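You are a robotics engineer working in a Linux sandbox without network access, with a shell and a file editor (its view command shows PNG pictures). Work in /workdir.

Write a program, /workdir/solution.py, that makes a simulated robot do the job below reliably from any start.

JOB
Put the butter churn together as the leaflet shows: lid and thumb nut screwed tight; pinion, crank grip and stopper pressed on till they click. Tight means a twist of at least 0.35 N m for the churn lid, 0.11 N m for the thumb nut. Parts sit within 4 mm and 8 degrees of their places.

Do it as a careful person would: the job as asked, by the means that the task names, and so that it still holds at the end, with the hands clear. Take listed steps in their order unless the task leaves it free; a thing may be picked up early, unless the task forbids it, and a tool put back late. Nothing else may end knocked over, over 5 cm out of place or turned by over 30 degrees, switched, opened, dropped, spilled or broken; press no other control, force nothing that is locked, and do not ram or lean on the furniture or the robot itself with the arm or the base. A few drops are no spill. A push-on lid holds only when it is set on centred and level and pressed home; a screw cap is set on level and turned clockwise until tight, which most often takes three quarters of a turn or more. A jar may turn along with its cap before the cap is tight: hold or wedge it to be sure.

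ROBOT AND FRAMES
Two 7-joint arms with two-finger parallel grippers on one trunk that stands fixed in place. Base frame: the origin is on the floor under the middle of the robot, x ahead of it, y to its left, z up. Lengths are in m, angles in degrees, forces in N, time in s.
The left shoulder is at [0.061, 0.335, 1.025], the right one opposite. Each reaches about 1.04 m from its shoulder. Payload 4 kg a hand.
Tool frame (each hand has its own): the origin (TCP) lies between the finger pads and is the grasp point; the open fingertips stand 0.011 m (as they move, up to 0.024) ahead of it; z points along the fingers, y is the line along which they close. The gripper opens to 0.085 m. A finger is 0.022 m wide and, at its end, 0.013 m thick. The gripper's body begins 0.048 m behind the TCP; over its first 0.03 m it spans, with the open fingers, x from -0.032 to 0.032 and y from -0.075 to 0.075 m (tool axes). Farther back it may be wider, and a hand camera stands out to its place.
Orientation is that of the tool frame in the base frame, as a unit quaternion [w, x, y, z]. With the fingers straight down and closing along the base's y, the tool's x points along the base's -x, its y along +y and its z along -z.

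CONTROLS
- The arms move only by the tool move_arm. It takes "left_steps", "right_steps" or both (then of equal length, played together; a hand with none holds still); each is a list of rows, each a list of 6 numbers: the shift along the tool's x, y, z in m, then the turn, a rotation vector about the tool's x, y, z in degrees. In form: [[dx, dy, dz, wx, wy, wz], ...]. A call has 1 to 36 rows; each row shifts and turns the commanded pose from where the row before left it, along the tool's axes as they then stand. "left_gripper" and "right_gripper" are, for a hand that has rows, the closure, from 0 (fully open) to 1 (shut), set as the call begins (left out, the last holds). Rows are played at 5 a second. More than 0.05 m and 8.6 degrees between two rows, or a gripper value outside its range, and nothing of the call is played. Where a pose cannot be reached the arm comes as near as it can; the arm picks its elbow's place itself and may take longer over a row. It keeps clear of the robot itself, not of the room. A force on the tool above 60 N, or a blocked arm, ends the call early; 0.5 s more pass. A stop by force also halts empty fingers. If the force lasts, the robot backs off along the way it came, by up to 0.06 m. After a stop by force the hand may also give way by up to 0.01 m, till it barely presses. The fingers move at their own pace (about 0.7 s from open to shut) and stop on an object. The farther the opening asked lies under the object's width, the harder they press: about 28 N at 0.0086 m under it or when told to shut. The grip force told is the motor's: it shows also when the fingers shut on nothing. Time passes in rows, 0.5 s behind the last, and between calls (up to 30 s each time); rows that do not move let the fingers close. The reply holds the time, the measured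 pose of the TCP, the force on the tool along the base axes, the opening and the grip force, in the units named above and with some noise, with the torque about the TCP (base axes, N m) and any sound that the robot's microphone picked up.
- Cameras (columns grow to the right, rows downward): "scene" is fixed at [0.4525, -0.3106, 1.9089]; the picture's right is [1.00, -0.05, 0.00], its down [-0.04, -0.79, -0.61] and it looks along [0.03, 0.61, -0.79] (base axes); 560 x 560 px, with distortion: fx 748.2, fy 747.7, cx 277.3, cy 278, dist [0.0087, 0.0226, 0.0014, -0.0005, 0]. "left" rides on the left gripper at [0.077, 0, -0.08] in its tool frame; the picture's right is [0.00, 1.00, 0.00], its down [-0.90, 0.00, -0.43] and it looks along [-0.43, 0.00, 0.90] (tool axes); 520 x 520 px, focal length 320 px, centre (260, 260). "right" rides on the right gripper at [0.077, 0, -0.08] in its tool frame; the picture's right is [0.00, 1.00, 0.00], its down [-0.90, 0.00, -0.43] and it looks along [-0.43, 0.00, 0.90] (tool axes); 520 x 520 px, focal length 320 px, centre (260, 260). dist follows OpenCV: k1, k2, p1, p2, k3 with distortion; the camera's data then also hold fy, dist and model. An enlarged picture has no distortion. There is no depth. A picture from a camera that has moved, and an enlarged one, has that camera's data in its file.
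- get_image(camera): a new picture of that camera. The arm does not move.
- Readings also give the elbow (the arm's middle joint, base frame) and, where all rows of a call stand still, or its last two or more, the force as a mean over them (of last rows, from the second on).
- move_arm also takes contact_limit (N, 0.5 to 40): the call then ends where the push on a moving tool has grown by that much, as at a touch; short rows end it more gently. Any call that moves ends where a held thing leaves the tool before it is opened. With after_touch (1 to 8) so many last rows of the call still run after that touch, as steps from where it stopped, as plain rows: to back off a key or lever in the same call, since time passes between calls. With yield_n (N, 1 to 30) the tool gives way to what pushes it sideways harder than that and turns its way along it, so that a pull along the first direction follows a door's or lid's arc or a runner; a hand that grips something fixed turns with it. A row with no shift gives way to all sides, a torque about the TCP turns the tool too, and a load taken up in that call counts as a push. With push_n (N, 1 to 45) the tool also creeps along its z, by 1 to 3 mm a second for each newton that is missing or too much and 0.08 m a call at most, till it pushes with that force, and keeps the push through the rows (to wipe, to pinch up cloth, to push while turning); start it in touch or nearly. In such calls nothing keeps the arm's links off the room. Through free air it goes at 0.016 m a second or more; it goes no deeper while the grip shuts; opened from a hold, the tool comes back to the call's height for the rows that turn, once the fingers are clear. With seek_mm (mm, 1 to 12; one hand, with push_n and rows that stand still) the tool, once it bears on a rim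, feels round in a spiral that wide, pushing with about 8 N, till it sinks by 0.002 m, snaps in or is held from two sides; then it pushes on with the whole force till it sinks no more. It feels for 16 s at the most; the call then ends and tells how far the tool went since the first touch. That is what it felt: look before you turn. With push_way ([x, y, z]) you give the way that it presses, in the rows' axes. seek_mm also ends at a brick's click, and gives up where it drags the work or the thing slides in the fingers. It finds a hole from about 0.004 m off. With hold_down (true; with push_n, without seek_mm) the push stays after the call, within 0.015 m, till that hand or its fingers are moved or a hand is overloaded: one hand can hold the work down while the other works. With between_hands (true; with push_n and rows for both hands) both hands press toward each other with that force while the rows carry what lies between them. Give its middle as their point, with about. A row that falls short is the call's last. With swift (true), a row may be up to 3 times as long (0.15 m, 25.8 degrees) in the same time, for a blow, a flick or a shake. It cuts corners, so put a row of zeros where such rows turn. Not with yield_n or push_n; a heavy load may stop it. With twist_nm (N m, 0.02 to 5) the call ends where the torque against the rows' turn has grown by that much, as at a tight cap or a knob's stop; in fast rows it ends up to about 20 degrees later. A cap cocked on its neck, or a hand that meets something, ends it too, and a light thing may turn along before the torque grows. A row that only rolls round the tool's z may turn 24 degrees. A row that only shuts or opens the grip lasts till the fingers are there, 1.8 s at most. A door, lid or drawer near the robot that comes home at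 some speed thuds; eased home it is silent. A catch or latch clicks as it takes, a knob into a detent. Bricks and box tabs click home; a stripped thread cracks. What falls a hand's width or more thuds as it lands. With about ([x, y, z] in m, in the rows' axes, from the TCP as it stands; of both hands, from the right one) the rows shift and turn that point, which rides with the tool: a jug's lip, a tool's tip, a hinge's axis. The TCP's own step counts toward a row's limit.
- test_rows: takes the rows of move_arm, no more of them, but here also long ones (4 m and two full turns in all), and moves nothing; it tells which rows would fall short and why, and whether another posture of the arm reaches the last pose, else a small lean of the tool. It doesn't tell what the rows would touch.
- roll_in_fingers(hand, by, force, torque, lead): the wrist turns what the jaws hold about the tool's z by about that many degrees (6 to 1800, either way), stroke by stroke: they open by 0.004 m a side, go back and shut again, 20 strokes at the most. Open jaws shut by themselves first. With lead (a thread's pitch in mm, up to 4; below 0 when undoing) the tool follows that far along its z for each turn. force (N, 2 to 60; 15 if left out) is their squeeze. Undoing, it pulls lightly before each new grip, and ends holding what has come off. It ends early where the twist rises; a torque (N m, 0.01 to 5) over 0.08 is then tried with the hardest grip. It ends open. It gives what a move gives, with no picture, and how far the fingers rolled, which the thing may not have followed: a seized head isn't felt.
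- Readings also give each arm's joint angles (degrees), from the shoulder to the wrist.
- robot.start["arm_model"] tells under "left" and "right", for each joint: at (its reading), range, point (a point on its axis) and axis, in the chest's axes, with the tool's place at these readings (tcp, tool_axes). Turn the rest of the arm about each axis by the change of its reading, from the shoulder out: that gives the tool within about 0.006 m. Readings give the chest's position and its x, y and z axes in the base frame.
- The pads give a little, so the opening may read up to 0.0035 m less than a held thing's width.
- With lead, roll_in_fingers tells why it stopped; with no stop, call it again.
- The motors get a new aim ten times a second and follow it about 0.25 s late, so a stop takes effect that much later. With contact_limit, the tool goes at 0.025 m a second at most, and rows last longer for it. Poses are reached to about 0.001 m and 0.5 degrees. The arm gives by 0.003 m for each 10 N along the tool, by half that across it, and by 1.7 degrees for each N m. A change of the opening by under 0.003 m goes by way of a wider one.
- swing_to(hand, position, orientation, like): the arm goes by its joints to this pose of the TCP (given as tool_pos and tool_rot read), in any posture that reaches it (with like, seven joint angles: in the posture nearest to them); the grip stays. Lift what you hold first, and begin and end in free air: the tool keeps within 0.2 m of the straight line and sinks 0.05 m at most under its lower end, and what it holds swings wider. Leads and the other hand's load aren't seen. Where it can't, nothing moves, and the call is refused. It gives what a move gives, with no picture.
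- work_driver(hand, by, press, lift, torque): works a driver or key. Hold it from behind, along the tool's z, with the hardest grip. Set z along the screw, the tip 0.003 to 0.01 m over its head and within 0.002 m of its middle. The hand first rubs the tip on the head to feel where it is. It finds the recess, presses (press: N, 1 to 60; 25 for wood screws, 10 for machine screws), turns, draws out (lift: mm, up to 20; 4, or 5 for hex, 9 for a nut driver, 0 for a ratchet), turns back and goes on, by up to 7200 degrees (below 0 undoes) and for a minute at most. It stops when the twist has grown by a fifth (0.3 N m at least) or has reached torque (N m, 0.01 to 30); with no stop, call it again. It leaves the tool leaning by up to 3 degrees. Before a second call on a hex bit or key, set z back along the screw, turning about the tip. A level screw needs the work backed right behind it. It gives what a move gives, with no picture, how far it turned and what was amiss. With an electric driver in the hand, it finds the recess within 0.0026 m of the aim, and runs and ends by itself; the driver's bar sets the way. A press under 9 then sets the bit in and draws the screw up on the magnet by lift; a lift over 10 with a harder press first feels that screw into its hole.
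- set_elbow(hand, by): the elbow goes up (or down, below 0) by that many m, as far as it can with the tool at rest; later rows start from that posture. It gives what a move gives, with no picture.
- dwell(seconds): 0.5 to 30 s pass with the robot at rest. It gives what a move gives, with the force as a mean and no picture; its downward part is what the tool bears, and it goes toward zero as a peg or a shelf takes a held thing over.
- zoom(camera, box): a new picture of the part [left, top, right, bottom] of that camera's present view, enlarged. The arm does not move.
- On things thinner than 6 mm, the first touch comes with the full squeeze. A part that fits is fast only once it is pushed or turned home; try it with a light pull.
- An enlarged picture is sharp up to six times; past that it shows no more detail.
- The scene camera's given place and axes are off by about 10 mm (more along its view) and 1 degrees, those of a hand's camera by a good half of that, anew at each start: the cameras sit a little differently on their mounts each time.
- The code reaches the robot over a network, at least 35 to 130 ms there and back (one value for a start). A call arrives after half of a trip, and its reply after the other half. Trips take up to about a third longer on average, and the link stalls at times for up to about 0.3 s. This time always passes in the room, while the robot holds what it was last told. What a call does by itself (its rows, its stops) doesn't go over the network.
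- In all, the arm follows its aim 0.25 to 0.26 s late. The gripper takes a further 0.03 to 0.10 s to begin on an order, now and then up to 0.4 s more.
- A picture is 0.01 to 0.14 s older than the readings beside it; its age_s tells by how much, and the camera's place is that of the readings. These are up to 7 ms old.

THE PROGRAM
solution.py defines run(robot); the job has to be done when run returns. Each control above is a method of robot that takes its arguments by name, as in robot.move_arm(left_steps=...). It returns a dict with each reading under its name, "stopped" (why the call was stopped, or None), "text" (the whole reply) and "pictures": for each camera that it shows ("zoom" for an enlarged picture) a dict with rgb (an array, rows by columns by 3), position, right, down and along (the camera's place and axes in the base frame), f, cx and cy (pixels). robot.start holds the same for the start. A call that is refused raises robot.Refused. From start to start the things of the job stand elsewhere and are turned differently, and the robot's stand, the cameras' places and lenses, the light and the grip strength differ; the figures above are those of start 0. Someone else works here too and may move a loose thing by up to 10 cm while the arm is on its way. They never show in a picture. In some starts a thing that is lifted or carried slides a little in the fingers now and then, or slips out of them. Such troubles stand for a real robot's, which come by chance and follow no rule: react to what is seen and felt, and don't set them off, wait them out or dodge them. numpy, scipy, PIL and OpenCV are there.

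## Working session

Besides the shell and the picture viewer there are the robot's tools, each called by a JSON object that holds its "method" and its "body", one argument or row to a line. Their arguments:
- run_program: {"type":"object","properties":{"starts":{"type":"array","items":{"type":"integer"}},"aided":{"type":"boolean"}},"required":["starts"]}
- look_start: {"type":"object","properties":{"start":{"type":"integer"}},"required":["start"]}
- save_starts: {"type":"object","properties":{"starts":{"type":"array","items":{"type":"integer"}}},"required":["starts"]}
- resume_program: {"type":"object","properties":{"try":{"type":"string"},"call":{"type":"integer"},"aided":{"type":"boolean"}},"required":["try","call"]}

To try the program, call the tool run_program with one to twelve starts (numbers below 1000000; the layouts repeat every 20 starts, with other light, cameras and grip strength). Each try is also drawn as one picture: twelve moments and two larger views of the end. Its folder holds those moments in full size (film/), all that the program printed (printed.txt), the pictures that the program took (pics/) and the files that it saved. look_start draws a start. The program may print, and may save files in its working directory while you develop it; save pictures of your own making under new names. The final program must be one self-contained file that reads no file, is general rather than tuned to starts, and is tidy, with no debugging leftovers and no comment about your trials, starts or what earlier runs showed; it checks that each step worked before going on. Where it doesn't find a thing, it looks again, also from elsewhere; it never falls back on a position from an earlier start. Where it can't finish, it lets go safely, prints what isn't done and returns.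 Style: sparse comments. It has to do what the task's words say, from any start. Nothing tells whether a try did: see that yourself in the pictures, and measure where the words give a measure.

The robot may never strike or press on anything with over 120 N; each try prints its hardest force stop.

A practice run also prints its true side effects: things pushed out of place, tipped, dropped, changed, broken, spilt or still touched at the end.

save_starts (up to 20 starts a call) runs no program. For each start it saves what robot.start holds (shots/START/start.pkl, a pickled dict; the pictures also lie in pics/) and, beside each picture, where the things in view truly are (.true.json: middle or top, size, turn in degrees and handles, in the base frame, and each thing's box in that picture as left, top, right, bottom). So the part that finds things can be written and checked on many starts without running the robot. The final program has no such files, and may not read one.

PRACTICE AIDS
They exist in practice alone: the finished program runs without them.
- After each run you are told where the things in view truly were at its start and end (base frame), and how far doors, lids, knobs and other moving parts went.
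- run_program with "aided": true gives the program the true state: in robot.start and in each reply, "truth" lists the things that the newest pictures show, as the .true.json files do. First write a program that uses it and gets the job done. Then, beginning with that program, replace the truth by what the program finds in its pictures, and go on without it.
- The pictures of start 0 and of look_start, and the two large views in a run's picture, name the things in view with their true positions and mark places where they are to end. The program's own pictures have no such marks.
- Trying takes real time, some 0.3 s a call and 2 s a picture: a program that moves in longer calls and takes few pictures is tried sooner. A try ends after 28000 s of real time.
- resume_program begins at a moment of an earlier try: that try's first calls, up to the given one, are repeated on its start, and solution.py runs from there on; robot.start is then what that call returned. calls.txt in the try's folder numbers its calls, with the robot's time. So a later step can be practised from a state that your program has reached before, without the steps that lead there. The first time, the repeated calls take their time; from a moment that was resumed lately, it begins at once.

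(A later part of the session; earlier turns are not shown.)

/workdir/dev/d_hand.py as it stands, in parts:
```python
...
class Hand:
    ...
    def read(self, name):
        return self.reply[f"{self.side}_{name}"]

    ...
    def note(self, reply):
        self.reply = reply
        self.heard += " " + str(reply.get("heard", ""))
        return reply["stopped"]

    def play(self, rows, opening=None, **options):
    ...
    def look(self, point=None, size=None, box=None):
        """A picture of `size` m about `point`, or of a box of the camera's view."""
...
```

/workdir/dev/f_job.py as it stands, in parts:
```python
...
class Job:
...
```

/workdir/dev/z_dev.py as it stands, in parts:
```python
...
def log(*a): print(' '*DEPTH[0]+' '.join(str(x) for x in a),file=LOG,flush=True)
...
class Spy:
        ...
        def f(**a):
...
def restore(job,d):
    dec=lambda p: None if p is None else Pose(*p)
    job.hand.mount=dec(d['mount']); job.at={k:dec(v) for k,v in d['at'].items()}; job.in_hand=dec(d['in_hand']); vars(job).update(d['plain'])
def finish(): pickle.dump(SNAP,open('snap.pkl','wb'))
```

```bash
cd /workdir/dev && cat f_job.py z_dev.py e4.py mk.py
```

```text
# --------------------------------------------------------------------- job

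ON_TABLE = (3, 3, 0.1, 0, 0, 6)


def size_of(name):
    return 2 * SHAPES[name].reach + 0.03


def best(fits):
    return max(fits, key=lambda fit: fit.score)


def phases(shape):
    return [0] if shape.period in (0, 360) else np.arange(0, shape.period, min(shape.period / 5, 6))


def solve_mount(sights, mount):
    """The camera's mounting error and the table's height, from fits of still things in many pictures."""
    names = sorted({name for name, _ in sights})
    places = [np.median([fit.pose.p for n, fit in sights if n == name], axis=0) for name in names]

    def misfit(x):
        out = []
        for name, fit in sights:
            view, P, U, N, weight = fit.matches[0]
            view.pose = view.told @ mount @ small_move(x[:6])
            k = 7 + 2 * names.index(name)
            pose = Pose((*x[k:k + 2], x[6]), fit.pose.R)
            out.append(((view.project(pose(P)) - U) * N).sum(axis=1) * weight / view.scale(pose.p))
        return np.concatenate(out) / (0.2 * MM)

    x = np.concatenate([np.zeros(6), [np.median([p[2] for p in places])], *(p[:2] for p in places)])
    for loss in ("soft_l1", "cauchy"):
        x = least_squares(misfit, x, loss=loss, x_scale=1e-3, max_nfev=40).x
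    misfit(x)
    return mount @ small_move(x[:6]), x[6], {name: x[7 + 2 * k:9 + 2 * k] for k, name in enumerate(names)}


class Job:
    def __init__(self, robot):
        self.robot = robot
        self.hand = Hand(robot, "left")
        self.table = 0.74
        self.at = {}
        self.fitted = []
        self.held, self.in_hand = None, None

    # ---- moving about

    def obstacles(self, *but):
        return np.vstack([pose(SHAPES[name].skin) for name, pose in self.at.items()
                          if name not in but and name != self.held])

    def headroom(self, a, b):
        """The TCP height at which the hand and its load clear everything on the way from a to b."""
        points = self.obstacles()
        way = (b.p - a.p)[:2]
        share = np.clip((points[:, :2] - a.p[:2]) @ way / max(way @ way, 1e-9), 0, 1)
        off = np.linalg.norm(points[:, :2] - a.p[:2] - share[:, None] * way, axis=1)
        lean = np.sin(np.radians(180 - min(a.tilt, b.tilt)))
        layers = [(0.085, 0.025), (0.135 + 0.1 * lean, 0.11 * lean - 0.04)]
        if self.held:
            load = (self.in_hand(SHAPES[self.held].skin)) @ a.R.T
            layers.append((np.linalg.norm(load[:, :2], axis=1).max() + 0.025, -load[:, 2].min()))
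        return max(max(points[off < radius, 2].max(initial=self.table), self.table) + below
                   for radius, below in layers) + 0.018

    def travel(self, goal, opening=None):
        here = self.hand.pose
        z = self.headroom(here, goal)
        start, end = here.at_height(max(z, here.p[2])), goal.at_height(max(z, goal.p[2]))
        swing = wrist_turn(end) + bearing(end.p - SHOULDER) - wrist_turn(start) - bearing(start.p - SHOULDER)
        middle = [Pose(start.p + s * (end.p - start.p), spin(s * swing) @ start.R)
                  for s in (1 / 3, 2 / 3) if abs(swing) > 150]
        path = [self.within_reach(pose) for pose in (start, *middle, end)] + [goal]
        return self.hand.go(*path, opening=opening)

    @staticmethod
    def within_reach(tool):
        while stretch(tool) > REACH + 0.012:
            tool = tool.shifted(0.005 * unit((SHOULDER - tool.p) * [1, 1, 0]))
        return tool

    def pick_yaw(self, tools, opening, points, liking=lambda tool: 0):
        """The tool pose with the most room; the camera is best kept on the robot's side."""
        def merit(tool):
            turned = wrist_turn(tool)
            if not -325 < turned < -12 or stretch(tool.raised(0.06)) > REACH:
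                return -np.inf
            room = min(clearance(tool, opening, points), 0.015)
            return room / MM - max(0, -70 - turned) / 20 - abs(turned + 40) / 200 - (180 - tool.tilt) / 2 + liking(tool)
        return max(tools, key=merit)

    # ---- looking

    def fit_on_table(self, view, name, guess, reach=0.008):
        shape = SHAPES[name]
        coarse = best(slide(view, shape, guess @ Pose(R=spin(a)), reach) for a in phases(shape))
        return refine([view], shape, coarse.pose, ON_TABLE if shape.period else ON_TABLE[:5] + (0,))

    def picture_of(self, name, pose=None):
        pose = pose or self.at[name]
        view = self.hand.look(pose(SHAPES[name].middle), size_of(name))
        if self.held and self.held != name:
            view.screens.append((SHAPES[self.held], view.tool @ self.in_hand))
        view.screens += [(SHAPES[other], at) for other, at in self.at.items()
                         if other not in (name, self.held) and np.linalg.norm(at.p - pose.p) < 0.2]
        return view

    def calibrate(self):
        sights = []
        for p, yaw, lean in (((0.42, 0.50, 1.00), -20, 15), ((0.42, 0.50, 0.98), -90, -22),
                             ((0.42, 0.47, 1.00), -170, 0), ((0.52, 0.40, 0.98), -100, 0),
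                             ((0.38, 0.58, 1.06), -10, 0)):
            self.hand.go(Pose(p, pointing(yaw, lean)))
            shown = [name for name in ("bush", "gear", "pinion", "nut", "stopper", "crank")
                     if name in self.at and self.hand.shows(self.at[name].p)]
            for name in shown[:3]:
                view = self.picture_of(name)
                coarse = self.fit_on_table(view, name, self.at[name], 0.015)
                fit = refine([view], SHAPES[name], coarse.pose, (3, 3, 3, 0, 0, 0))
                if fit.score > 0.35:
                    sights.append((name, fit))
        for _ in range(2):
            self.hand.mount, self.table, places = solve_mount(sights, self.hand.mount)
            sights = [(name, refine([fit.matches[0][0]], SHAPES[name], Pose((*places[name], self.table), fit.pose.R),
                                    (2, 2, 0.01, 0, 0, 0), widths=(0.8, 0.4, 0.3))) for name, fit in sights]
        self.at.update({name: fit.pose for name, fit in sights})

    def check_grip(self):
        """Measure how the held part sits in the fingers."""
        name = self.held
        shape = SHAPES[name]
        view = self.picture_of(name, self.hand.pose @ self.in_hand)
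        axes = view.tool.R
        guess = view.tool @ self.in_hand
        fit = refine([view], shape, guess, (1.5, 1, 1, 0.7, 2, 4 if shape.period else 0), axes)
        self.in_hand = view.tool.inv() @ fit.pose
        return fit

    # ---- picking

    def grasps(self, name, pose):
        part = PARTS[name]
        yaws = pose.yaw + np.array([0, 180]) if name in ("lid", "crank") else np.arange(0, 360, 10)
        for yaw in yaws:
            for lean in (0, 8, 16, 24, 32, -8, -16, -24, -32):
                R = pointing(yaw, lean)
                tips = pose(part.hold) + UP * 0.009 * abs(np.sin(np.radians(lean)))
                yield Pose(tips - R[:, 2] * tip_reach(part.width), R)

    def pick(self, name):
        part, hand = PARTS[name], self.hand
        opening = part.width + 0.022
        grasp = self.pick_yaw(list(self.grasps(name, self.at[name])), opening, self.obstacles(name))
        self.travel(grasp.raised(0.06), opening)
        fit = self.fit_on_table(self.picture_of(name), name, self.at[name].at_height(
            self.table + (0.008 if name == "dasher" else 0)))
        self.at[name] = fit.pose
        grasp = min(self.grasps(name, fit.pose), key=lambda tool: np.linalg.norm(tool.R - grasp.R))
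        hand.go(grasp.raised(0.02))
        hand.go(grasp, speed=0.01, contact_limit=8)
        hand.settle(grasp)
        hand.play([STILL], opening=0)
        self.held, self.in_hand = name, hand.pose.inv() @ fit.pose
        hand.go(hand.pose.raised(0.03), speed=0.02)
        self.check_grip()

    def release(self, opening=None):
        hand, name = self.hand, self.held
        self.at[name] = hand.pose @ self.in_hand
        hand.play([STILL], opening=opening or PARTS[name].width + 0.012)
        self.held = None

    # ---- fitting

    def tool_for(self, place):
        return place @ self.in_hand.inv()

    def choose_turn(self, place, liking=lambda tool: 0):
        """`place` turned about its axis so that the hand has room there."""
        tools = [self.tool_for(place @ Pose(R=spin(a))) for a in range(0, 360, 10)]
        return self.pick_yaw(tools, PARTS[self.held].width + 0.012, self.obstacles(), liking) @ self.in_hand

    def lower(self, *places, force=5):
        """Carry the held part through `places` until it is stopped; how far it stays over the last."""
        self.hand.go(*(self.tool_for(place) for place in places), speed=0.005, contact_limit=force)
        return (self.hand.pose @ self.in_hand).p[2] - places[-1].p[2]

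    def sight_jar(self):
        self.at["jar"] = self.fit_on_table(self.picture_of("jar"), "jar", self.at["jar"].at_height(self.table)).pose

    def fit_dasher(self):
        hand = self.hand
        self.pick("dasher")
        hover = self.choose_turn(Pose(self.at["jar"].p + UP * 0.145))
        tool = self.tool_for(hover)
        self.travel(tool.shifted(-0.05 * tool.R[:, 0]))
        self.sight_jar()
        hover.p[:2] = self.at["jar"].p[:2]
        hand.go(self.tool_for(hover))
        self.check_grip()
        hover = Pose(hover.p, spin((hand.pose @ self.in_hand).yaw))
        hand.go(self.tool_for(hover.at_height(self.table + 0.04)), speed=0.025)
        hand.settle(self.tool_for(hover.at_height(self.table + 0.04)))
        short = self.lower(hover.at_height(self.table + 0.004))
        self.release(0.03)
        hand.go(hand.pose.raised(0.07))

    def sight_shaft(self):
        view = self.picture_of("dasher")
        fit = refine([view], SHAPES["dasher"], self.at["dasher"], (1, 1, 1, 2, 2, 10), widths=(4, 3, 2, 1, 0.5, 0.4))
        self.at["dasher"] = fit.pose
        return fit.pose((0, 0, 0.162))

    def fit_lid(self):
        hand = self.hand
        self.pick("lid")
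        hover = Pose(self.at["jar"].p + UP * 0.19, self.at["jar"].R)
        tool = self.tool_for(hover)
        self.travel(tool.shifted(-0.08 * tool.R[:, 0]))
        self.sight_jar()
        tip = self.sight_shaft()
        self.check_grip()
        jar = self.at["jar"]
        over = Pose((*tip[:2], tip[2] - 0.005), jar.R)
        hand.go(self.tool_for(over.at_height(hover.p[2])))
        hand.settle(self.tool_for(over.at_height(hover.p[2])))
        short = self.lower(over.raised(-0.02), Pose(jar.p + UP * 0.135, jar.R))
        hand.settle(self.tool_for(Pose(jar.p + UP * 0.135, jar.R)))
        short = self.lower(Pose(jar.p + UP * 0.105, jar.R))


# dev hooks
import pickle, json, time, traceback, functools
np.set_printoptions(precision=4, suppress=True, linewidth=200)
NAMES={'stopper':'stopper','drive gear':'gear','pinion gear':'pinion','shaft bush':'bush','churn jar':'jar','churn crank':'crank','thumb nut':'nut','crank grip':'grip','churn lid':'lid','churn dasher':'dasher','dasher block':'block'}
LOG=open('log.txt','w'); DEPTH=[0]; SPY=[None]; SNAP=[]
def log(*a): print(' '*DEPTH[0]+' '.join(str(x) for x in a),file=LOG,flush=True)
def ps(p): return f'({p.p[0]*1e3:.1f},{p.p[1]*1e3:.1f},{p.p[2]*1e3:.1f} yaw {p.yaw:.1f} tilt {p.tilt:.1f})'
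def fmt(v):
    if isinstance(v,Pose): return ps(v)
    if isinstance(v,Fit): return f'Fit{ps(v.pose)} s={v.score:.2f}'
    if isinstance(v,(float,np.floating)): return f'{v:.4f}'
    if isinstance(v,(tuple,list)): return '['+','.join(fmt(x) for x in v[:6])+']'
    if isinstance(v,(str,int,bool,np.bool_,type(None))) or isinstance(v,np.ndarray) and v.size<8: return str(v)
    return type(v).__name__
def truepose(t):
    n=NAMES[t['name']]; R=spin(t['yaw']); p=np.array([*t['centre'][:2],t['foot_top_z'][0]])
    if n=='crank': p-=R[:,0]*.030
    if n=='jar': p+=R[:,0]*.0265
    return Pose(p,R)
class Spy:
    def __init__(s,r,n=0):
        s.r=r; s.start=r.start; s.last=r.start; s.Refused=r.Refused; s.n=n; s.truth={}; s.upd(r.start); SPY[0]=s
    def upd(s,r):
        for t in r.get('truth') or []: s.truth[t['name']]=t
    def __getattr__(s,k):
        def f(**a):
            s.n+=1
            r=s.last=getattr(s.r,k)(**a); s.upd(r)
            args={x:(len(y) if 'steps' in x else round(y,3) if isinstance(y,float) else y) for x,y in a.items()}
            if 'left_tool_pos' in r:
                w,x,y,z=r['left_tool_rot']; p=Pose(r['left_tool_pos'],Rotation.from_quat([x,y,z,w]).as_matrix()@FINGERS_DOWN)
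                extra=[l for l in r['text'].split('\n') if not l.startswith(('t:','left_','right_','chest','left joints allow','right joints allow','stops so far','hardest'))]
                log(f"#{s.n} t{r['t']} {k}",str(args).replace("'",'').replace('left_',''),ps(p),'F',r['left_ft_force'],'Tz',r['left_wrist_torque'][2],'w',r['left_opening'],'q7',r['left_joint angles'][6],*[e[:260] for e in extra])
            return r
        return f
def trace(cls,*names):
    for n in names:
        def mk(f,n):
            @functools.wraps(f)
            def g(self,*a,**k):
                log('>',n,*[fmt(x) for x in a if not isinstance(x,View)]); DEPTH[0]+=1
                try: r=f(self,*a,**k)
                except Exception as e: DEPTH[0]-=1; log('!',n,repr(e)); raise
                DEPTH[0]-=1
                if r is not None: log('<',n,fmt(r),('in_hand '+ps(Pose(R=FINGERS_DOWN)@self.in_hand) if n=='check_grip' else ''))
                return r
            return g
        if hasattr(cls,n): setattr(cls,n,mk(getattr(cls,n),n))
_look=Hand.look
def look(self,*a,**k):
    v=_look(self,*a,**k); v.n=SPY[0].n; v.opening=self.opening; return v
Hand.look=look
_refine=refine
def refine(views,shape,pose,*a,**k):
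    f=_refine(views,shape,pose,*a,**k)
    name=[n for n in SHAPES if SHAPES[n] is shape]
    for v in views:
        SNAP.append(dict(n=getattr(v,'n',0),name=name[0] if name else '?',guess=(pose.p,pose.R),pose=(f.pose.p,f.pose.R),cam=(v.pose.p,v.pose.R),score=f.score,opening=getattr(v,'opening',0),U=[m[0].project(f.pose(m[1])).astype('f2') for m in f.matches if m[0] is v]))
    return f
def state(job):
    enc=lambda p: None if p is None else [p.p.tolist(),p.R.tolist()]
    d=dict(n=SPY[0].n,mount=enc(job.hand.mount),at={k:enc(v) for k,v in job.at.items()},in_hand=enc(job.in_hand))
    d['plain']={k:(float(v) if isinstance(v,np.floating) else v) for k,v in vars(job).items() if isinstance(v,(str,float,int,list,type(None))) and k!='in_hand'}
    return d
def mark(job,tag):
    json.dump(state(job),open(f'state_{tag}.json','w'),default=lambda o:o.tolist() if hasattr(o,'tolist') else None); log('MARK',tag,'call',SPY[0].n)
def restore(job,d):
    dec=lambda p: None if p is None else Pose(*p)
    job.hand.mount=dec(d['mount']); job.at={k:dec(v) for k,v in d['at'].items()}; job.in_hand=dec(d['in_hand']); vars(job).update(d['plain'])
def finish(): pickle.dump(SNAP,open('snap.pkl','wb'))
trace(Job,'pick','check_grip','fit_on_table','lower','sight_shaft','release','travel')
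def run(robot):
    robot=Spy(robot); job=Job(robot)
    try:
        R=Hand(robot,'right'); R.go(Pose((0.28,-0.1,1.15),pointing(0))); job.hand.reply=R.reply
        job.at={NAMES[k]:truepose(t) for k,t in robot.truth.items() if k in NAMES}
        job.calibrate(); log('table',job.table,'mount',job.hand.mount.p); mark(job,'cal')
        job.fit_dasher(); mark(job,'dasher')
        job.fit_lid(); mark(job,'lid_on')
        job.hand.note(robot.dwell(seconds=1))
    finally: finish()
#!/usr/bin/env python3
# mk.py main.py [state.json]  -> solution.py ; mk.py final
import sys,os
os.chdir('/workdir/dev')
src=''.join(open(f).read() for f in ['a_geom.py','b_shapes.py','b2_parts.py','c_vision.py','c2_search.py','d_hand.py','f_job.py'] if os.path.exists(f))
if sys.argv[1]!='final':
    src+=open('z_dev.py').read()
    if len(sys.argv)>2: src+='STATE=json.loads(%r)\n'%open(os.path.join('/workdir',sys.argv[2])).read(); import json; print('call',json.load(open(os.path.join('/workdir',sys.argv[2])))['n'])
    src+=open(sys.argv[1]).read()
open('/workdir/solution.py','w').write(src.rstrip()+'\n'); compile(src,'s','exec')
```

```bash
cd /workdir && ls runs/009_start2 runs/009_start2/film && cat runs/009_start2/log.txt | cut -c1-260; cat dev/ov.py dev/off.py
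```

```text
runs/009_start2:
calls.txt
film
film.png
log.txt
pics
printed.txt
snap.pkl
solution.py
state_cal.json
state_dasher.json
state_lid_on.json

runs/009_start2/film:
00_0s.png
01_8s.png
02_19s.png
03_24s.png
04_34s.png
05_47s.png
06_52s.png
07_64s.png
08_69s.png
09_75s.png
10_87s.png
11_87s.png
#1 t2.0 move_arm {right_steps: 7} (346.1,480.9,1026.7 yaw 0.0 tilt 0.0) F [-0.1, 0.0, -0.1] Tz -0.01 w 0.0853 q7 -149.6
#2 t3.8 move_arm {steps: 6} (419.9,499.9,1000.7 yaw -20.0 tilt 15.2) F [-0.3, -0.9, 0.1] Tz 0.03 w 0.0853 q7 -111.9
> fit_on_table bush (375.0,423.0,740.0 yaw 69.0 tilt 0.0) 0.0150
< fit_on_table Fit(374.4,424.6,740.0 yaw 69.0 tilt 0.0) s=0.92 
> fit_on_table nut (601.0,357.0,740.0 yaw 57.0 tilt 0.0) 0.0150
< fit_on_table Fit(600.5,358.1,740.0 yaw 57.1 tilt 0.0) s=0.82 
> fit_on_table crank (498.5,323.3,740.0 yaw -18.0 tilt 0.0) 0.0150
< fit_on_table Fit(497.3,324.9,740.0 yaw -17.6 tilt 0.0) s=0.69 
#6 t8.3 move_arm {steps: 12} (420.1,500.3,978.9 yaw -90.1 tilt 21.9) F [0.4, 0.2, -0.3] Tz -0.02 w 0.0853 q7 -90.1
> fit_on_table bush (375.0,423.0,740.0 yaw 69.0 tilt 0.0) 0.0150
< fit_on_table Fit(375.0,425.4,740.0 yaw 69.0 tilt 0.0) s=0.80 
> fit_on_table gear (305.0,639.0,740.0 yaw 49.0 tilt 0.0) 0.0150
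< fit_on_table Fit(304.6,641.6,740.0 yaw 48.8 tilt 0.0) s=0.85 
> fit_on_table pinion (352.0,524.0,740.0 yaw 44.0 tilt 0.0) 0.0150
< fit_on_table Fit(351.6,526.4,740.0 yaw 43.9 tilt 0.0) s=0.75 
#10 t13.9 move_arm {steps: 13} (420.3,469.5,1000.2 yaw -170.1 tilt 0.3) F [0.4, 0.0, 0.7] Tz 0.0 w 0.0853 q7 12.9
> fit_on_table bush (375.0,423.0,740.0 yaw 69.0 tilt 0.0) 0.0150
< fit_on_table Fit(376.4,425.1,740.0 yaw 69.0 tilt 0.0) s=0.85 
> fit_on_table gear (305.0,639.0,740.0 yaw 49.0 tilt 0.0) 0.0150
< fit_on_table Fit(305.7,641.2,740.0 yaw 48.8 tilt 0.0) s=0.86 
> fit_on_table pinion (352.0,524.0,740.0 yaw 44.0 tilt 0.0) 0.0150
< fit_on_table Fit(352.8,526.0,740.0 yaw 43.5 tilt 0.0) s=0.69 
#14 t19.2 move_arm {steps: 11} (520.6,400.0,979.8 yaw -100.0 tilt 0.2) F [0.1, -0.1, -0.5] Tz 0.01 w 0.0853 q7 -64.9
> fit_on_table bush (375.0,423.0,740.0 yaw 69.0 tilt 0.0) 0.0150
< fit_on_table Fit(375.5,425.8,740.0 yaw 69.0 tilt 0.0) s=0.88 
> fit_on_table pinion (352.0,524.0,740.0 yaw 44.0 tilt 0.0) 0.0150
< fit_on_table Fit(352.3,526.4,740.0 yaw 43.6 tilt 0.0) s=0.72 
> fit_on_table nut (601.0,357.0,740.0 yaw 57.0 tilt 0.0) 0.0150
< fit_on_table Fit(600.8,360.0,740.0 yaw 57.2 tilt 0.0) s=0.79 
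#18 t24.3 move_arm {steps: 13} (378.3,580.4,1061.3 yaw -10.1 tilt 0.1) F [-0.1, 0.0, -0.5] Tz 0.01 w 0.0853 q7 -120.7
> fit_on_table bush (375.0,423.0,740.0 yaw 69.0 tilt 0.0) 0.0150
< fit_on_table Fit(374.8,424.4,740.0 yaw 69.0 tilt 0.0) s=0.82 
> fit_on_table gear (305.0,639.0,740.0 yaw 49.0 tilt 0.0) 0.0150
< fit_on_table Fit(304.6,640.2,740.0 yaw 48.8 tilt 0.0) s=0.80 
> fit_on_table pinion (352.0,524.0,740.0 yaw 44.0 tilt 0.0) 0.0150
< fit_on_table Fit(351.3,525.5,740.0 yaw 43.9 tilt 0.0) s=0.69 
table 0.740045960093191 mount [0.0005 0.0033 0.0005]
MARK cal call 21
> pick dasher
 > travel (475.0,668.0,962.0 yaw 180.0 tilt 180.0) 0.0300
  #22 t33.9 move_arm {steps: 8, gripper: 0.647} (473.8,667.6,962.3 yaw -0.1 tilt 0.3) F [0.6, 0.9, 0.0] Tz 0.01 w 0.03 q7 -122.8
 > fit_on_table dasher (475.0,668.0,748.0 yaw 35.0 tilt 0.0)
 < fit_on_table Fit(476.0,670.2,748.0 yaw 34.8 tilt 0.0) s=0.65 
 #24 t36.2 move_arm {steps: 3} (477.1,670.6,920.9 yaw -0.1 tilt 0.3) F [0.4, 0.8, -0.3] Tz 0.03 w 0.03 q7 -121.4
 #25 t37.8 move_arm {steps: 4, contact_limit: 8} (476.7,670.1,902.4 yaw 0.3 tilt 0.3) F [-0.7, -0.1, -0.1] Tz 0.01 w 0.03 q7 -120.8
 #26 t38.8 move_arm {steps: 2} (475.8,669.7,902.5 yaw -0.1 tilt 0.3) F [-0.4, 0.8, -0.2] Tz 0.04 w 0.03 q7 -120.6
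 #27 t39.8 move_arm {steps: 2} (475.1,670.7,901.2 yaw -0.1 tilt 0.3) F [-0.9, -0.7, -0.1] Tz -0.02 w 0.03 q7 -120.1
 #28 t40.7 move_arm {steps: 2} (476.7,670.2,902.5 yaw 0.5 tilt 0.4) F [1.1, -0.4, 0.0] Tz 0.01 w 0.03 q7 -121.1
 #29 t41.9 move_arm {steps: 1, gripper: 1.0} (477.0,670.1,902.7 yaw 0.5 tilt 0.3) F [0.3, -0.1, 0.1] Tz 0.02 w 0.0082 q7 -121.1
 #30 t43.2 move_arm {steps: 4} (477.8,670.1,932.7 yaw 0.5 tilt 0.2) F [0.0, -1.1, -1.0] Tz 0.04 w 0.0082 q7 -122.2
 > check_grip
 < check_grip Fit(478.1,671.6,778.0 yaw 34.9 tilt 0.9) s=0.62 in_hand (0.6,0.1,-155.2 yaw 34.6 tilt 0.9)
> travel (592.5,451.8,1039.3 yaw 155.5 tilt 179.1)
 #32 t46.5 move_arm {steps: 12} (591.1,451.1,1039.4 yaw -24.7 tilt 0.9) F [-0.2, -0.5, -0.6] Tz -0.01 w 0.0082 q7 -129.8
> fit_on_table jar (545.4,473.6,740.0 yaw -62.0 tilt 0.0)
< fit_on_table Fit(545.3,474.7,740.1 yaw -62.4 tilt 0.0) s=0.75 
#34 t48.2 move_arm {steps: 4} (546.2,474.0,1040.7 yaw -24.7 tilt 0.9) F [-0.7, 0.0, -0.9] Tz 0.03 w 0.0082 q7 -125.9
> check_grip
< check_grip Fit(545.1,476.2,885.8 yaw 9.7 tilt 0.2) s=0.62 in_hand (0.7,-0.0,-155.5 yaw 34.4 tilt 0.9)
#36 t50.4 move_arm {steps: 7} (546.9,474.1,935.1 yaw -24.7 tilt 0.8) F [-0.2, 0.0, -0.7] Tz -0.04 w 0.0082 q7 -123.1
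#37 t51.4 move_arm {steps: 2} (547.0,474.2,935.4 yaw -24.7 tilt 0.8) F [-0.3, 0.9, -0.8] Tz -0.01 w 0.0082 q7 -123.0
#38 t52.3 move_arm {steps: 2} (545.9,472.3,936.1 yaw -24.7 tilt 1.1) F [0.0, 0.1, -0.7] Tz -0.03 w 0.0082 q7 -123.6
#39 t53.3 move_arm {steps: 2} (546.7,473.5,935.5 yaw -24.7 tilt 0.8) F [0.0, -0.1, -0.7] Tz -0.01 w 0.0082 q7 -123.1
> lower (545.3,474.7,744.0 yaw 9.7 tilt 0.0)
 #40 t55.9 move_arm {steps: 10, contact_limit: 5} (546.3,473.4,901.6 yaw -24.7 tilt 1.0) F [-0.8, -1.8, 4.2] Tz -0.02 w 0.0082 q7 -122.6
< lower 0.0021 
> release 0.0300
 #41 t57.4 move_arm {steps: 1, gripper: 0.647} (546.2,473.3,901.6 yaw -24.7 tilt 1.0) F [0.7, 0.3, -0.3] Tz -0.01 w 0.03 q7 -122.6
#42 t58.8 move_arm {steps: 4} (545.6,473.7,968.8 yaw -24.7 tilt 0.8) F [0.1, -0.5, 0.7] Tz 0.01 w 0.03 q7 -124.6
MARK dasher call 42
> pick lid
 > travel (735.0,368.0,843.8 yaw 162.0 tilt 180.0) 0.0520
  #43 t61.9 move_arm {steps: 11, gripper: 0.388} (735.4,367.7,844.2 yaw -17.9 tilt 0.1) F [0.4, -0.9, -0.3] Tz -0.01 w 0.0521 q7 -147.9
 > fit_on_table lid (735.0,368.0,740.0 yaw -18.0 tilt 0.0)
 < fit_on_table Fit(734.2,370.3,740.1 yaw -18.3 tilt 0.0) s=0.61 
 #45 t63.6 move_arm {steps: 3} (733.6,371.4,803.2 yaw -18.4 tilt 0.6) F [0.0, -0.8, 1.0] Tz -0.01 w 0.0521 q7 -146.4
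 #46 t65.2 move_arm {steps: 4, contact_limit: 8} (734.5,370.1,784.2 yaw -18.4 tilt 0.3) F [-0.2, -0.2, 0.1] Tz -0.01 w 0.0521 q7 -146.1
 #47 t66.2 move_arm {steps: 2} (734.7,370.1,784.6 yaw -17.9 tilt 0.3) F [0.4, 0.0, -0.1] Tz 0.01 w 0.0521 q7 -146.5
 #48 t67.1 move_arm {steps: 2} (733.7,370.2,783.8 yaw -18.4 tilt 0.4) F [0.5, -0.7, 0.3] Tz -0.02 w 0.0521 q7 -145.8
 #49 t68.1 move_arm {steps: 2} (734.5,370.8,783.6 yaw -18.4 tilt 0.2) F [-0.6, -0.4, 0.4] Tz 0.01 w 0.0521 q7 -146.0
 #50 t69.2 move_arm {steps: 1, gripper: 1.0} (734.6,370.5,784.1 yaw -18.4 tilt 0.4) F [-0.2, -1.2, 2.1] Tz 0.01 w 0.0298 q7 -146.0
 #51 t70.6 move_arm {steps: 4} (734.4,370.6,813.4 yaw -18.4 tilt 0.2) F [-0.3, -0.3, -1.8] Tz -0.01 w 0.0298 q7 -146.6
 > check_grip
 < check_grip Fit(734.7,372.3,769.3 yaw -18.4 tilt 0.3) s=0.63 in_hand (0.3,0.5,-44.4 yaw -0.0 tilt 0.4)
> travel (582.1,403.9,974.5 yaw 117.7 tilt 179.6)
 #53 t74.1 move_arm {steps: 13} (582.3,402.3,974.3 yaw -62.1 tilt 0.3) F [0.5, -0.4, -0.9] Tz 0.0 w 0.0298 q7 -99.5
> fit_on_table jar (545.3,474.7,740.0 yaw -62.4 tilt 0.0)
< fit_on_table Fit(545.4,474.4,740.1 yaw -62.1 tilt 0.0) s=0.66 
> sight_shaft
< sight_shaft [0.5458 0.4744 0.9085] 
> check_grip
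< check_grip Fit(582.8,403.7,930.2 yaw -61.9 tilt 0.2) s=0.63 in_hand (0.3,0.5,-44.5 yaw 0.2 tilt 0.3)
#57 t76.4 move_arm {steps: 4} (545.2,474.5,975.4 yaw -62.2 tilt 0.2) F [-0.8, -0.1, -2.3] Tz -0.03 w 0.0298 q7 -90.2
#58 t77.3 move_arm {steps: 2} (545.3,474.4,974.3 yaw -62.8 tilt 0.2) F [-0.3, 0.0, -2.0] Tz -0.02 w 0.0298 q7 -89.8
> lower (545.8,474.4,883.5 yaw -62.1 tilt 0.0) (545.4,474.4,875.1 yaw -62.1 tilt 0.0)
 #59 t80.7 move_arm {steps: 14, contact_limit: 5} (544.9,475.1,919.0 yaw -62.3 tilt 0.3) F [-0.8, -0.2, -2.0] Tz 0.03 w 0.0298 q7 -88.7
< lower -0.0005 
#60 t81.7 move_arm {steps: 2} (545.1,474.7,919.9 yaw -62.3 tilt 0.6) F [0.1, 1.0, -1.1] Tz -0.03 w 0.0298 q7 -88.3
#61 t82.6 move_arm {steps: 2} (544.3,473.9,920.0 yaw -62.3 tilt 0.2) F [-0.7, 0.1, -0.9] Tz -0.02 w 0.0298 q7 -88.7
#62 t83.6 move_arm {steps: 2} (545.1,475.2,919.2 yaw -62.3 tilt 0.2) F [-0.1, 0.3, -2.8] Tz -0.01 w 0.0298 q7 -88.6
> lower (545.4,474.4,845.1 yaw -62.1 tilt 0.0)
 #63 t85.2 move_arm {steps: 8, contact_limit: 5} (545.3,473.9,902.0 yaw -62.3 tilt 0.3) F [0.7, -0.1, -2.6] Tz -0.01 w 0.0298 q7 -88.1 stopped in row 5 (left hand): the force on the tool changed by as much as was asked; the commanded pose now lies on the row's
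< lower 0.0125 
MARK lid_on call 63
#64 t86.8 dwell {seconds: 1} (545.3,473.9,902.0 yaw -62.3 tilt 0.3) F [0.1, -0.3, -3.4] Tz -0.01 w 0.0298 q7 -88.1
#!/usr/bin/env python3
# ov.py run [first last | n,n,n] -> v/a.png overlays of last fits per picture
import sys,pickle,cv2,glob,numpy as np
run=glob.glob('/workdir/runs/'+sys.argv[1]+'*')[0]; S=pickle.load(open(run+'/snap.pkl','rb'))
ns=sorted(int(f.split('/')[-1].split('_')[0]) for f in glob.glob(run+'/pics/*_zoom.png'))
if len(sys.argv)>3: ns=[n for n in ns if int(sys.argv[2])<=n<=int(sys.argv[3])]
elif len(sys.argv)>2: ns=[int(x) for x in sys.argv[2].split(',')]
ims=[]
for n in ns:
    im=cv2.imread(f'{run}/pics/{n:03d}_zoom.png'); last={}
    for s in S:
        if s['n']==n and (s['name'] not in last or s['score']>last[s['name']]['score']-0.05): last[s['name']]=s
    for s in last.values():
        for U in s['U']:
            for u in U: cv2.circle(im,(int(round(float(u[0]))),int(round(float(u[1])))),1,(0,255,0),-1)
    cv2.putText(im,f'{n} '+' '.join(f"{k} {s['score']:.2f}" for k,s in last.items()),(5,22),0,0.7,(0,255,255),2)
    ims.append(im)
c=min(len(ims),3 if len(ims)<=6 else 4); sz=520 if len(ims)<=3 else 440 if len(ims)<=6 else 360
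ims=[cv2.resize(i,(sz,sz),interpolation=cv2.INTER_AREA) for i in ims]
while len(ims)%c: ims.append(ims[0]*0)
cv2.imwrite('/workdir/v/a.png',np.vstack([np.hstack(ims[i:i+c]) for i in range(0,len(ims),c)]))
import pickle,sys,time,os
for f in ['a_geom','b_shapes','c_vision','geo']: exec(open(f'/workdir/dev/{f}.py').read())
np.set_printoptions(precision=4, suppress=True, linewidth=160)
NAMES={'stopper':'stopper','drive gear':'gear','pinion gear':'pinion','shaft bush':'bush','churn jar':'jar','churn crank':'crank','thumb nut':'nut','crank grip':'grip','churn lid':'lid','churn dasher':'dasher','dasher block':'block'}
def draw(view,items,k=1):
    im=cv2.resize(view.rgb[:,:,::-1].astype('uint8'),None,fx=k,fy=k).copy()
    for shape,pose in items:
        P,U,N=view.outline(shape,pose,edge_gap(shape))
        for u in U: cv2.circle(im,tuple(((u+.5)*k-.5).round().astype(int)),1,(0,255,0),-1)
    return im
def sheet(ims,path,cols=4,size=None):
    ims=[cv2.resize(i,(size,size),interpolation=cv2.INTER_AREA) if size else i for i in ims]
    while len(ims)%cols: ims.append(ims[0]*0)
    cv2.imwrite(path,np.vstack([np.hstack(ims[i:i+cols]) for i in range(0,len(ims),cols)]))
def truepose(t):
    n=NAMES[t['name']]; R=spin(t['yaw']); p=np.array([*t['centre'][:2],t['foot_top_z'][0]])
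    if n=='crank': p-=R[:,0]*.030
    if n=='jar': p+=R[:,0]*.0265
    return Pose(p,R)
```

View /workdir/start0/pics/000_scene.png

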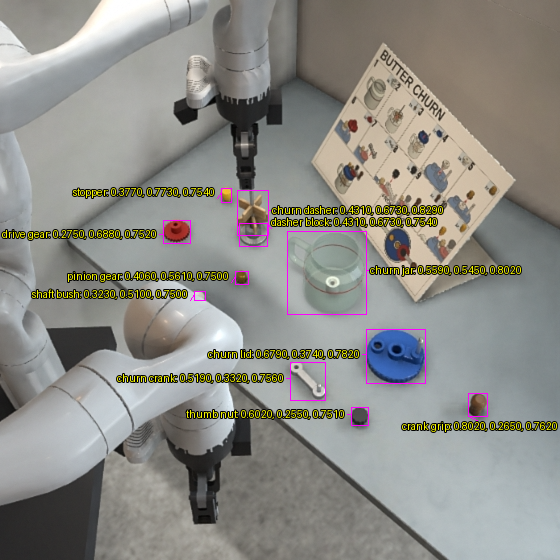

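View /workdir/runs/009_start2/film.png

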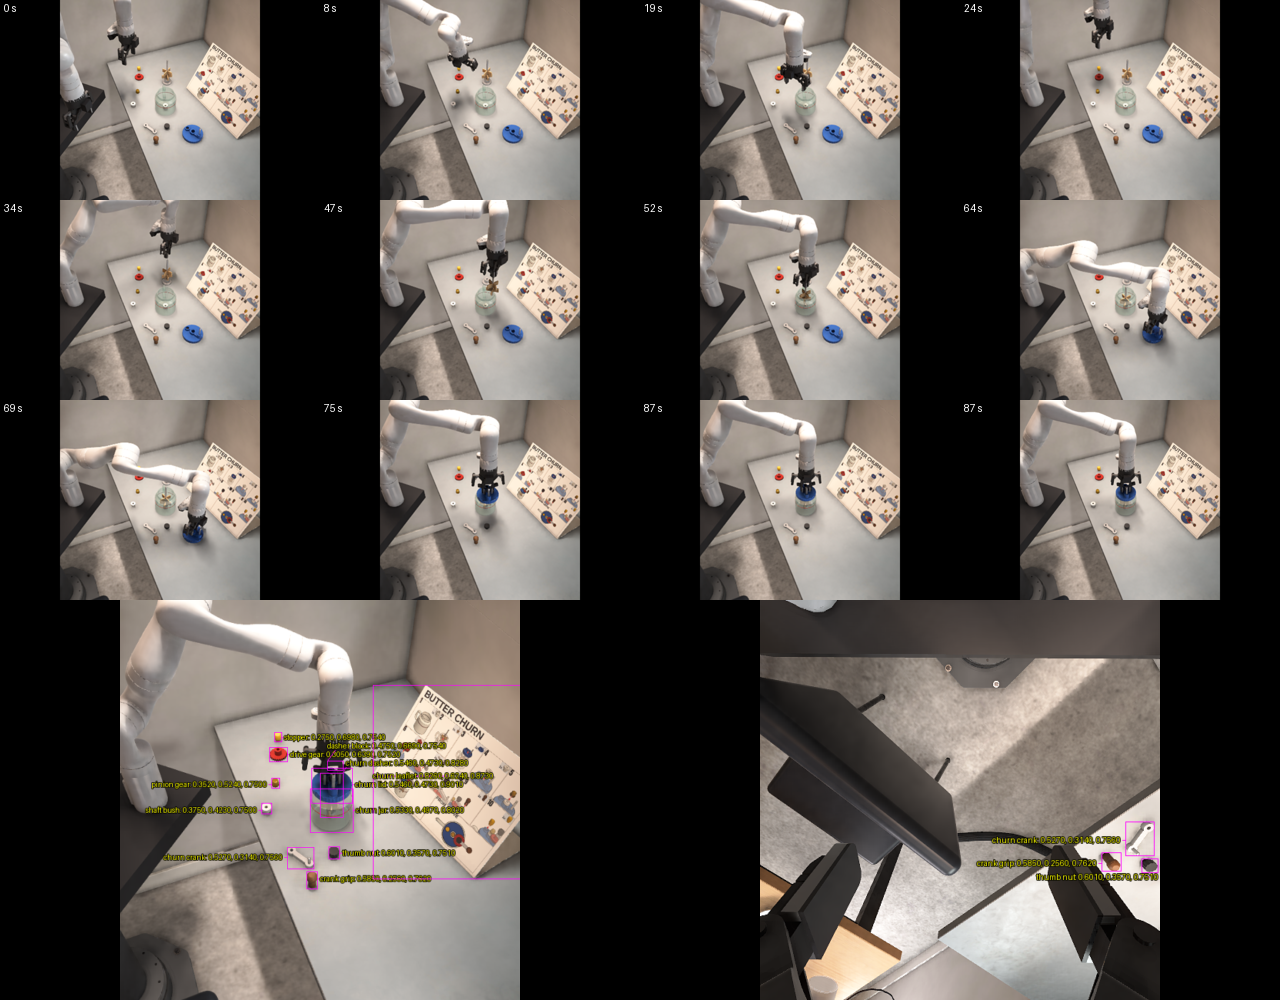

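```bash
cd /workdir && grep "#63" runs/009_start2/log.txt; dev/ov.py 009 23,31,33,35,44,52,54,55,56
```

```text
 #63 t85.2 move_arm {steps: 8, contact_limit: 5} (545.3,473.9,902.0 yaw -62.3 tilt 0.3) F [0.7, -0.1, -2.6] Tz -0.01 w 0.0298 q7 -88.1 stopped in row 5 (left hand): the force on the tool changed by as much as was asked; the commanded pose now lies on the row's line, as far along as the tool got[ WARN:0@0.048] global loadsave.cpp:275 findDecoder imread_('/workdir/runs/009_start2/pics/031_zoom.png'): can't open/read file: check file path/integrity
[ WARN:0@0.050] global loadsave.cpp:275 findDecoder imread_('/workdir/runs/009_start2/pics/033_zoom.png'): can't open/read file: check file path/integrity
[ WARN:0@0.051] global loadsave.cpp:275 findDecoder imread_('/workdir/runs/009_start2/pics/035_zoom.png'): can't open/read file: check file path/integrity
[ WARN:0@0.053] global loadsave.cpp:275 findDecoder imread_('/workdir/runs/009_start2/pics/044_zoom.png'): can't open/read file: check file path/integrity
[ WARN:0@0.055] global loadsave.cpp:275 findDecoder imread_('/workdir/runs/009_start2/pics/052_zoom.png'): can't open/read file: check file path/integrity
[ WARN:0@0.057] global loadsave.cpp:275 findDecoder imread_('/workdir/runs/009_start2/pics/054_zoom.png'): can't open/read file: check file path/integrity
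[ WARN:0@0.058] global loadsave.cpp:275 findDecoder imread_('/workdir/runs/009_start2/pics/055_zoom.png'): can't open/read file: check file path/integrity
[ WARN:0@0.059] global loadsave.cpp:275 findDecoder imread_('/workdir/runs/009_start2/pics/056_zoom.png'): can't open/read file: check file path/integrity
Traceback (most recent call last):
  File "/workdir/dev/ov.py", line 19, in <module>
    ims=[cv2.resize(i,(sz,sz),interpolation=cv2.INTER_AREA) for i in ims]
         ~~~~~~~~~~^^^^^^^^^^^^^^^^^^^^^^^^^^^^^^^^^^^^^^^^
cv2.error: OpenCV(4.12.0) /io/opencv/modules/imgproc/src/resize.cpp:4208: error: (-215:Assertion failed) !ssize.empty() in function 'resize'
```

```bash
cd /workdir && ls runs/009_start2/pics | grep png | tr '\n' ' '; head -30 runs/009_start2/calls.txt | cut -c1-150; cat runs/009_start2/pics/023_zoom.json
```

```text
000_left.png 000_right.png 000_scene.png 003_zoom.png 004_zoom.png 005_zoom.png 008_zoom.png 009_zoom.png 010_zoom.png 013_zoom.png 014_zoom.png 015_zoom.png 018_zoom.png 019_zoom.png 020_zoom.png 023_zoom.png 024_zoom.png 025_zoom.png 028_zoom.png 037_zoom.png 040_zoom.png 042_zoom.png 053_zoom.png 063_zoom.png 065_zoom.png 066_zoom.png 068_zoom.png 1 2.0 s move_arm
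2 3.8 s move_arm
3 3.8 s zoom
4 4.2 s zoom
5 4.9 s zoom
6 8.3 s move_arm
7 8.4 s zoom
8 8.7 s zoom
9 10.0 s zoom
10 13.9 s move_arm
11 14.0 s zoom
12 14.3 s zoom
13 15.7 s zoom
14 19.2 s move_arm
15 19.3 s zoom
16 19.6 s zoom
17 20.5 s zoom
18 24.3 s move_arm
19 24.3 s zoom
20 24.7 s zoom
21 26.0 s zoom
22 33.9 s move_arm
23 34.0 s zoom
24 36.2 s move_arm
25 37.8 s move_arm
26 38.8 s move_arm
27 39.8 s move_arm
28 40.7 s move_arm
29 41.9 s move_arm
30 43.2 s move_arm
{"position": [0.3023, 0.5954, 1.1418], "right": [0.1752, 0.9845, 0.0003], "down": [0.888, -0.1581, 0.4318], "along": [0.4252, -0.0754, -0.902], "f": 1935.1, "cx": 1015.8, "cy": 634.9, "age_s": 0.023}
```

```bash
cd /workdir && python3 - <<'E'
s=open('dev/ov.py').read()
s=s.replace("""ns=sorted(int(f.split('/')[-1].split('_')[0]) for f in glob.glob(run+'/pics/*_zoom.png'))""","""files=sorted(glob.glob(run+'/pics/*_zoom.png'),key=lambda f:int(f.split('/')[-1].split('_')[0]))
ns=[int(l.split()[0]) for l in open(run+'/calls.txt') if l.split()[-1]=='zoom']
F=dict(zip(ns[::-1],files[::-1])); ns=sorted(F)""")
s=s.replace("cv2.imread(f'{run}/pics/{n:03d}_zoom.png')","cv2.imread(F[n])")
open('dev/ov.py','w').write(s)
E
dev/ov.py 009 23,31,33,35,44,52,54,55,56
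```

```text
(no output)
```

View /workdir/v/a.png

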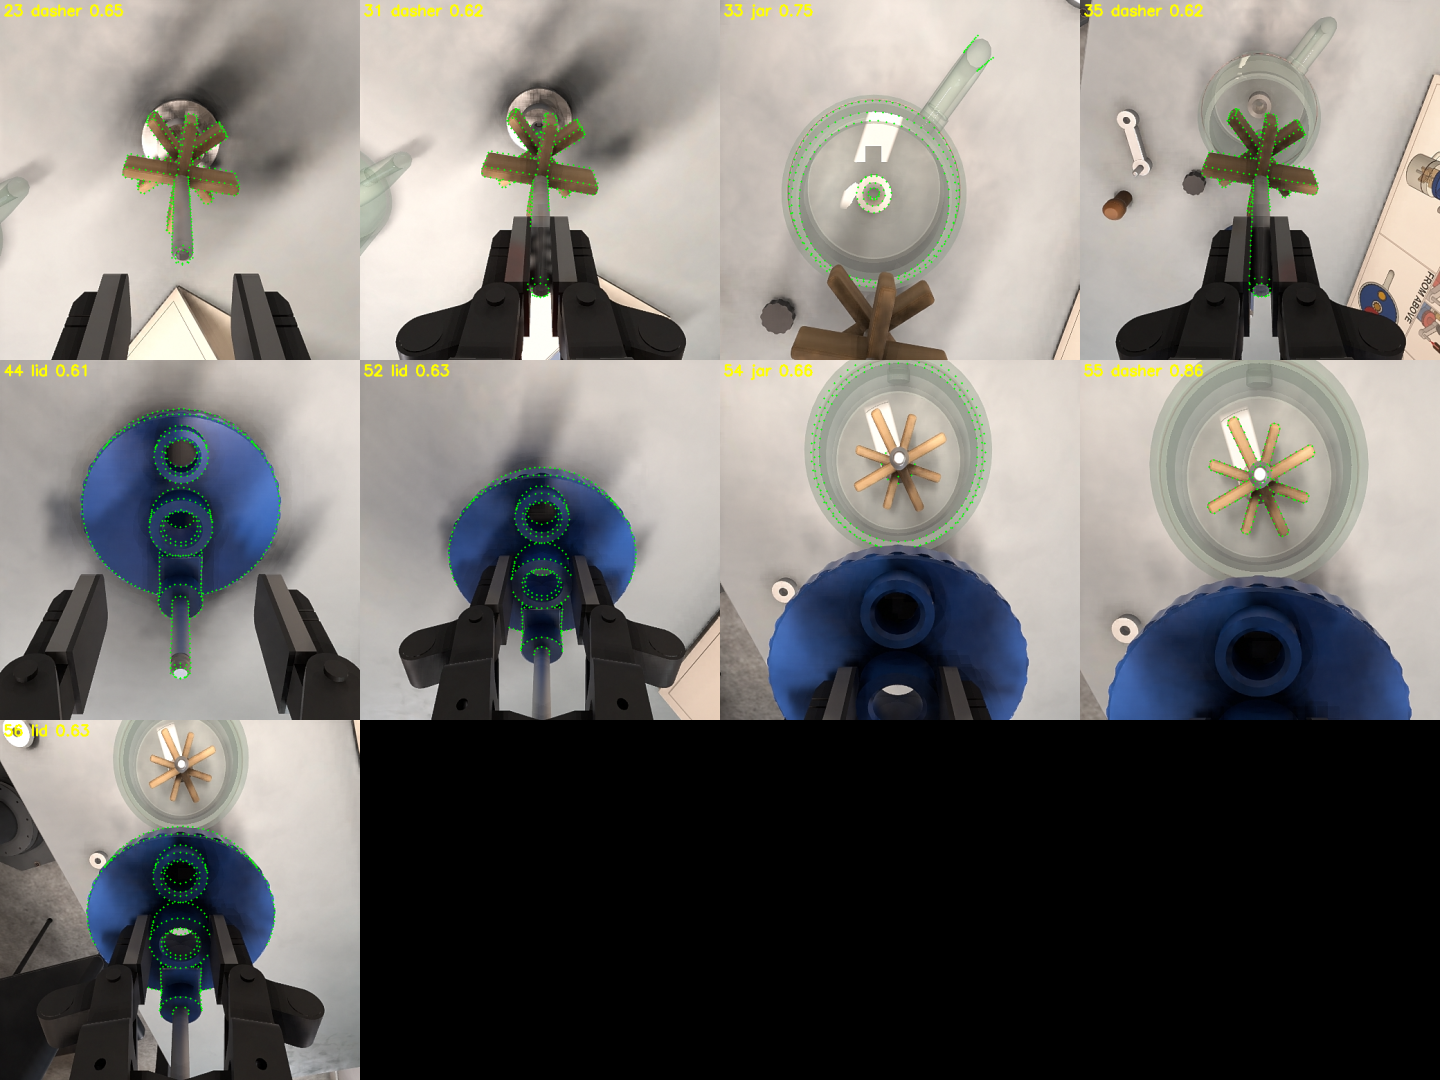

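```bash
cd /workdir && cat > dev/e5.py <<'E'
def run(robot):
    robot=Spy(robot,STATE['n']); job=Job(robot); restore(job,STATE); hand=job.hand
    try:
        for k in range(6):
            s=hand.play([[0,0,0,0,0,10]]*4, push_n=15, twist_nm=0.5)
            log(robot.last['text'] if k==0 else '', robot.last['left_wrist_torque'])
            if s: break
        hand.note(robot.dwell(seconds=1))
        hand.look(box=(0,0,520,520))
    finally: finish()
E
dev/mk.py e5.py runs/009_start2/state_lid_on.json
```

```text
call 63
```

{"method": "resume_program", "body": {
  "try": "runs/009_start2",
  "call": 63,
  "aided": true
}}

```text
start 2: the program ran to its end; ended at 96 s after 8 calls; force stops 0; side effects: churn lid is still touched; picture: runs/010_start2/film.png
truly, at the start (base frame, m): churn jar middle [0.533, 0.497, 0.802], turned -62.0 degrees; churn dasher middle [0.475, 0.668, 0.829], turned 35.0 degrees; shaft bush middle [0.375, 0.423, 0.75], turned 69.0 degrees; drive gear middle [0.305, 0.639, 0.752], turned 49.0 degrees; churn crank middle [0.527, 0.314, 0.756], turned -18.0 degrees; churn lid middle [0.735, 0.368, 0.782], turned -18.0 degrees; pinion gear middle [0.352, 0.524, 0.75], turned 44.0 degrees; thumb nut middle [0.601, 0.357, 0.751], turned 57.0 degrees; crank grip middle [0.585, 0.256, 0.762], turned 69.0 degrees; stopper middle [0.275, 0.698, 0.754], turned 52.0 degrees; dasher block middle [0.475, 0.668, 0.754], turned 35.0 degrees
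truly, at the end (base frame, m): churn jar middle [0.533, 0.497, 0.802], turned -63.0 degrees; churn dasher middle [0.546, 0.474, 0.828], turned 10.0 degrees; shaft bush middle [0.375, 0.423, 0.75], turned 69.0 degrees; drive gear middle [0.305, 0.639, 0.752], turned 49.0 degrees; churn crank middle [0.527, 0.314, 0.756], turned -18.0 degrees; churn lid middle [0.545, 0.473, 0.897], turned 61.0 degrees; pinion gear middle [0.352, 0.524, 0.75], turned 44.0 degrees; thumb nut middle [0.601, 0.357, 0.751], turned 57.0 degrees; crank grip middle [0.585, 0.256, 0.762], turned 69.0 degrees; stopper middle [0.275, 0.698, 0.754], turned 52.0 degrees; dasher block middle [0.475, 0.669, 0.754], turned 35.0 degrees; churn leaflet middle [0.826, 0.624, 0.873], turned -35.0 degrees
```

```bash
cd /workdir && cat runs/010_start2/log.txt | cut -c1-500
```

```text
#64 t86.5 move_arm {steps: 4, push_n: 15, twist_nm: 0.5} (545.4,474.6,901.0 yaw -102.2 tilt 0.3) F [-5.1, -1.0, 13.3] Tz 0.07 w 0.0298 q7 -53.8
t: 86.5
left_tool_pos: [0.5454, 0.4746, 0.901]
left_tool_rot: [0.002, 0.778, 0.628, 0.001]
left_ft_force: [-5.1, -1.0, 13.3]
left_wrist_torque: [-0.02, 0.22, 0.07]
left_opening: 0.0298
left_finger_force: 26.7
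left_joint angles: [-8.6, 34.4, 13.2, 87.2, -8.9, 59.3, -53.8]
left_elbow: [0.295, 0.3717, 1.3721]
right_tool_pos: [0.2788, -0.1002, 1.1495]
right_tool_rot: [0.0, 0.0, 1.0, 0.0]
right_ft_force: [-0.4, 0.0, 0.2]
right_wrist_torque: [-0.03, -0.02, -0.01]
right_opening: 0.0851
right_finger_force: 0.0
right_joint angles: [45.9, 0.5, -0.2, 87.0, 0.0, 92.4, 133.9]
right_elbow: [0.0658, -0.3325, 1.4444]
left joints allow a turn about the tool's z of: [280.0, -160.0]
chest position: [-0.0002, -0.0002, 1.0248]
chest axes: [[1.0, 0.0, 0.0004], [0.0, 1.0, 0.0002], [-0.0004, -0.0002, 1.0]] [-0.02, 0.22, 0.07]
#65 t88.1 move_arm {steps: 4, push_n: 15, twist_nm: 0.5} (546.5,474.1,900.2 yaw -142.1 tilt 0.3) F [-3.1, -0.9, 11.6] Tz 0.1 w 0.0298 q7 -19.4
 [0.02, 0.05, 0.1]
#66 t89.7 move_arm {steps: 4, push_n: 15, twist_nm: 0.5} (546.9,473.0,899.2 yaw 177.7 tilt 0.3) F [-2.8, -1.1, 12.3] Tz 0.03 w 0.0298 q7 15.0
 [-0.02, 0.09, 0.03]
#67 t91.3 move_arm {steps: 4, push_n: 15, twist_nm: 0.5} (546.5,472.3,898.4 yaw 137.7 tilt 0.5) F [-4.7, -3.5, 14.0] Tz 0.06 w 0.0298 q7 49.5
 [-0.09, 0.12, 0.06]
#68 t92.9 move_arm {steps: 4, push_n: 15, twist_nm: 0.5} (545.6,471.7,897.3 yaw 97.5 tilt 0.2) F [-6.6, -4.1, 13.9] Tz 0.1 w 0.0298 q7 83.4
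 [-0.09, 0.1, 0.1]
#69 t94.5 move_arm {steps: 4, push_n: 15, twist_nm: 0.5} (544.7,472.5,896.4 yaw 57.6 tilt 0.3) F [-4.7, -3.4, 11.8] Tz 0.04 w 0.0298 q7 117.5
 [-0.06, 0.11, 0.04]
#70 t96.0 dwell {seconds: 1} (544.7,472.5,896.4 yaw 57.6 tilt 0.3) F [-4.5, -3.5, 11.7] Tz 0.05 w 0.0298 q7 117.6
```

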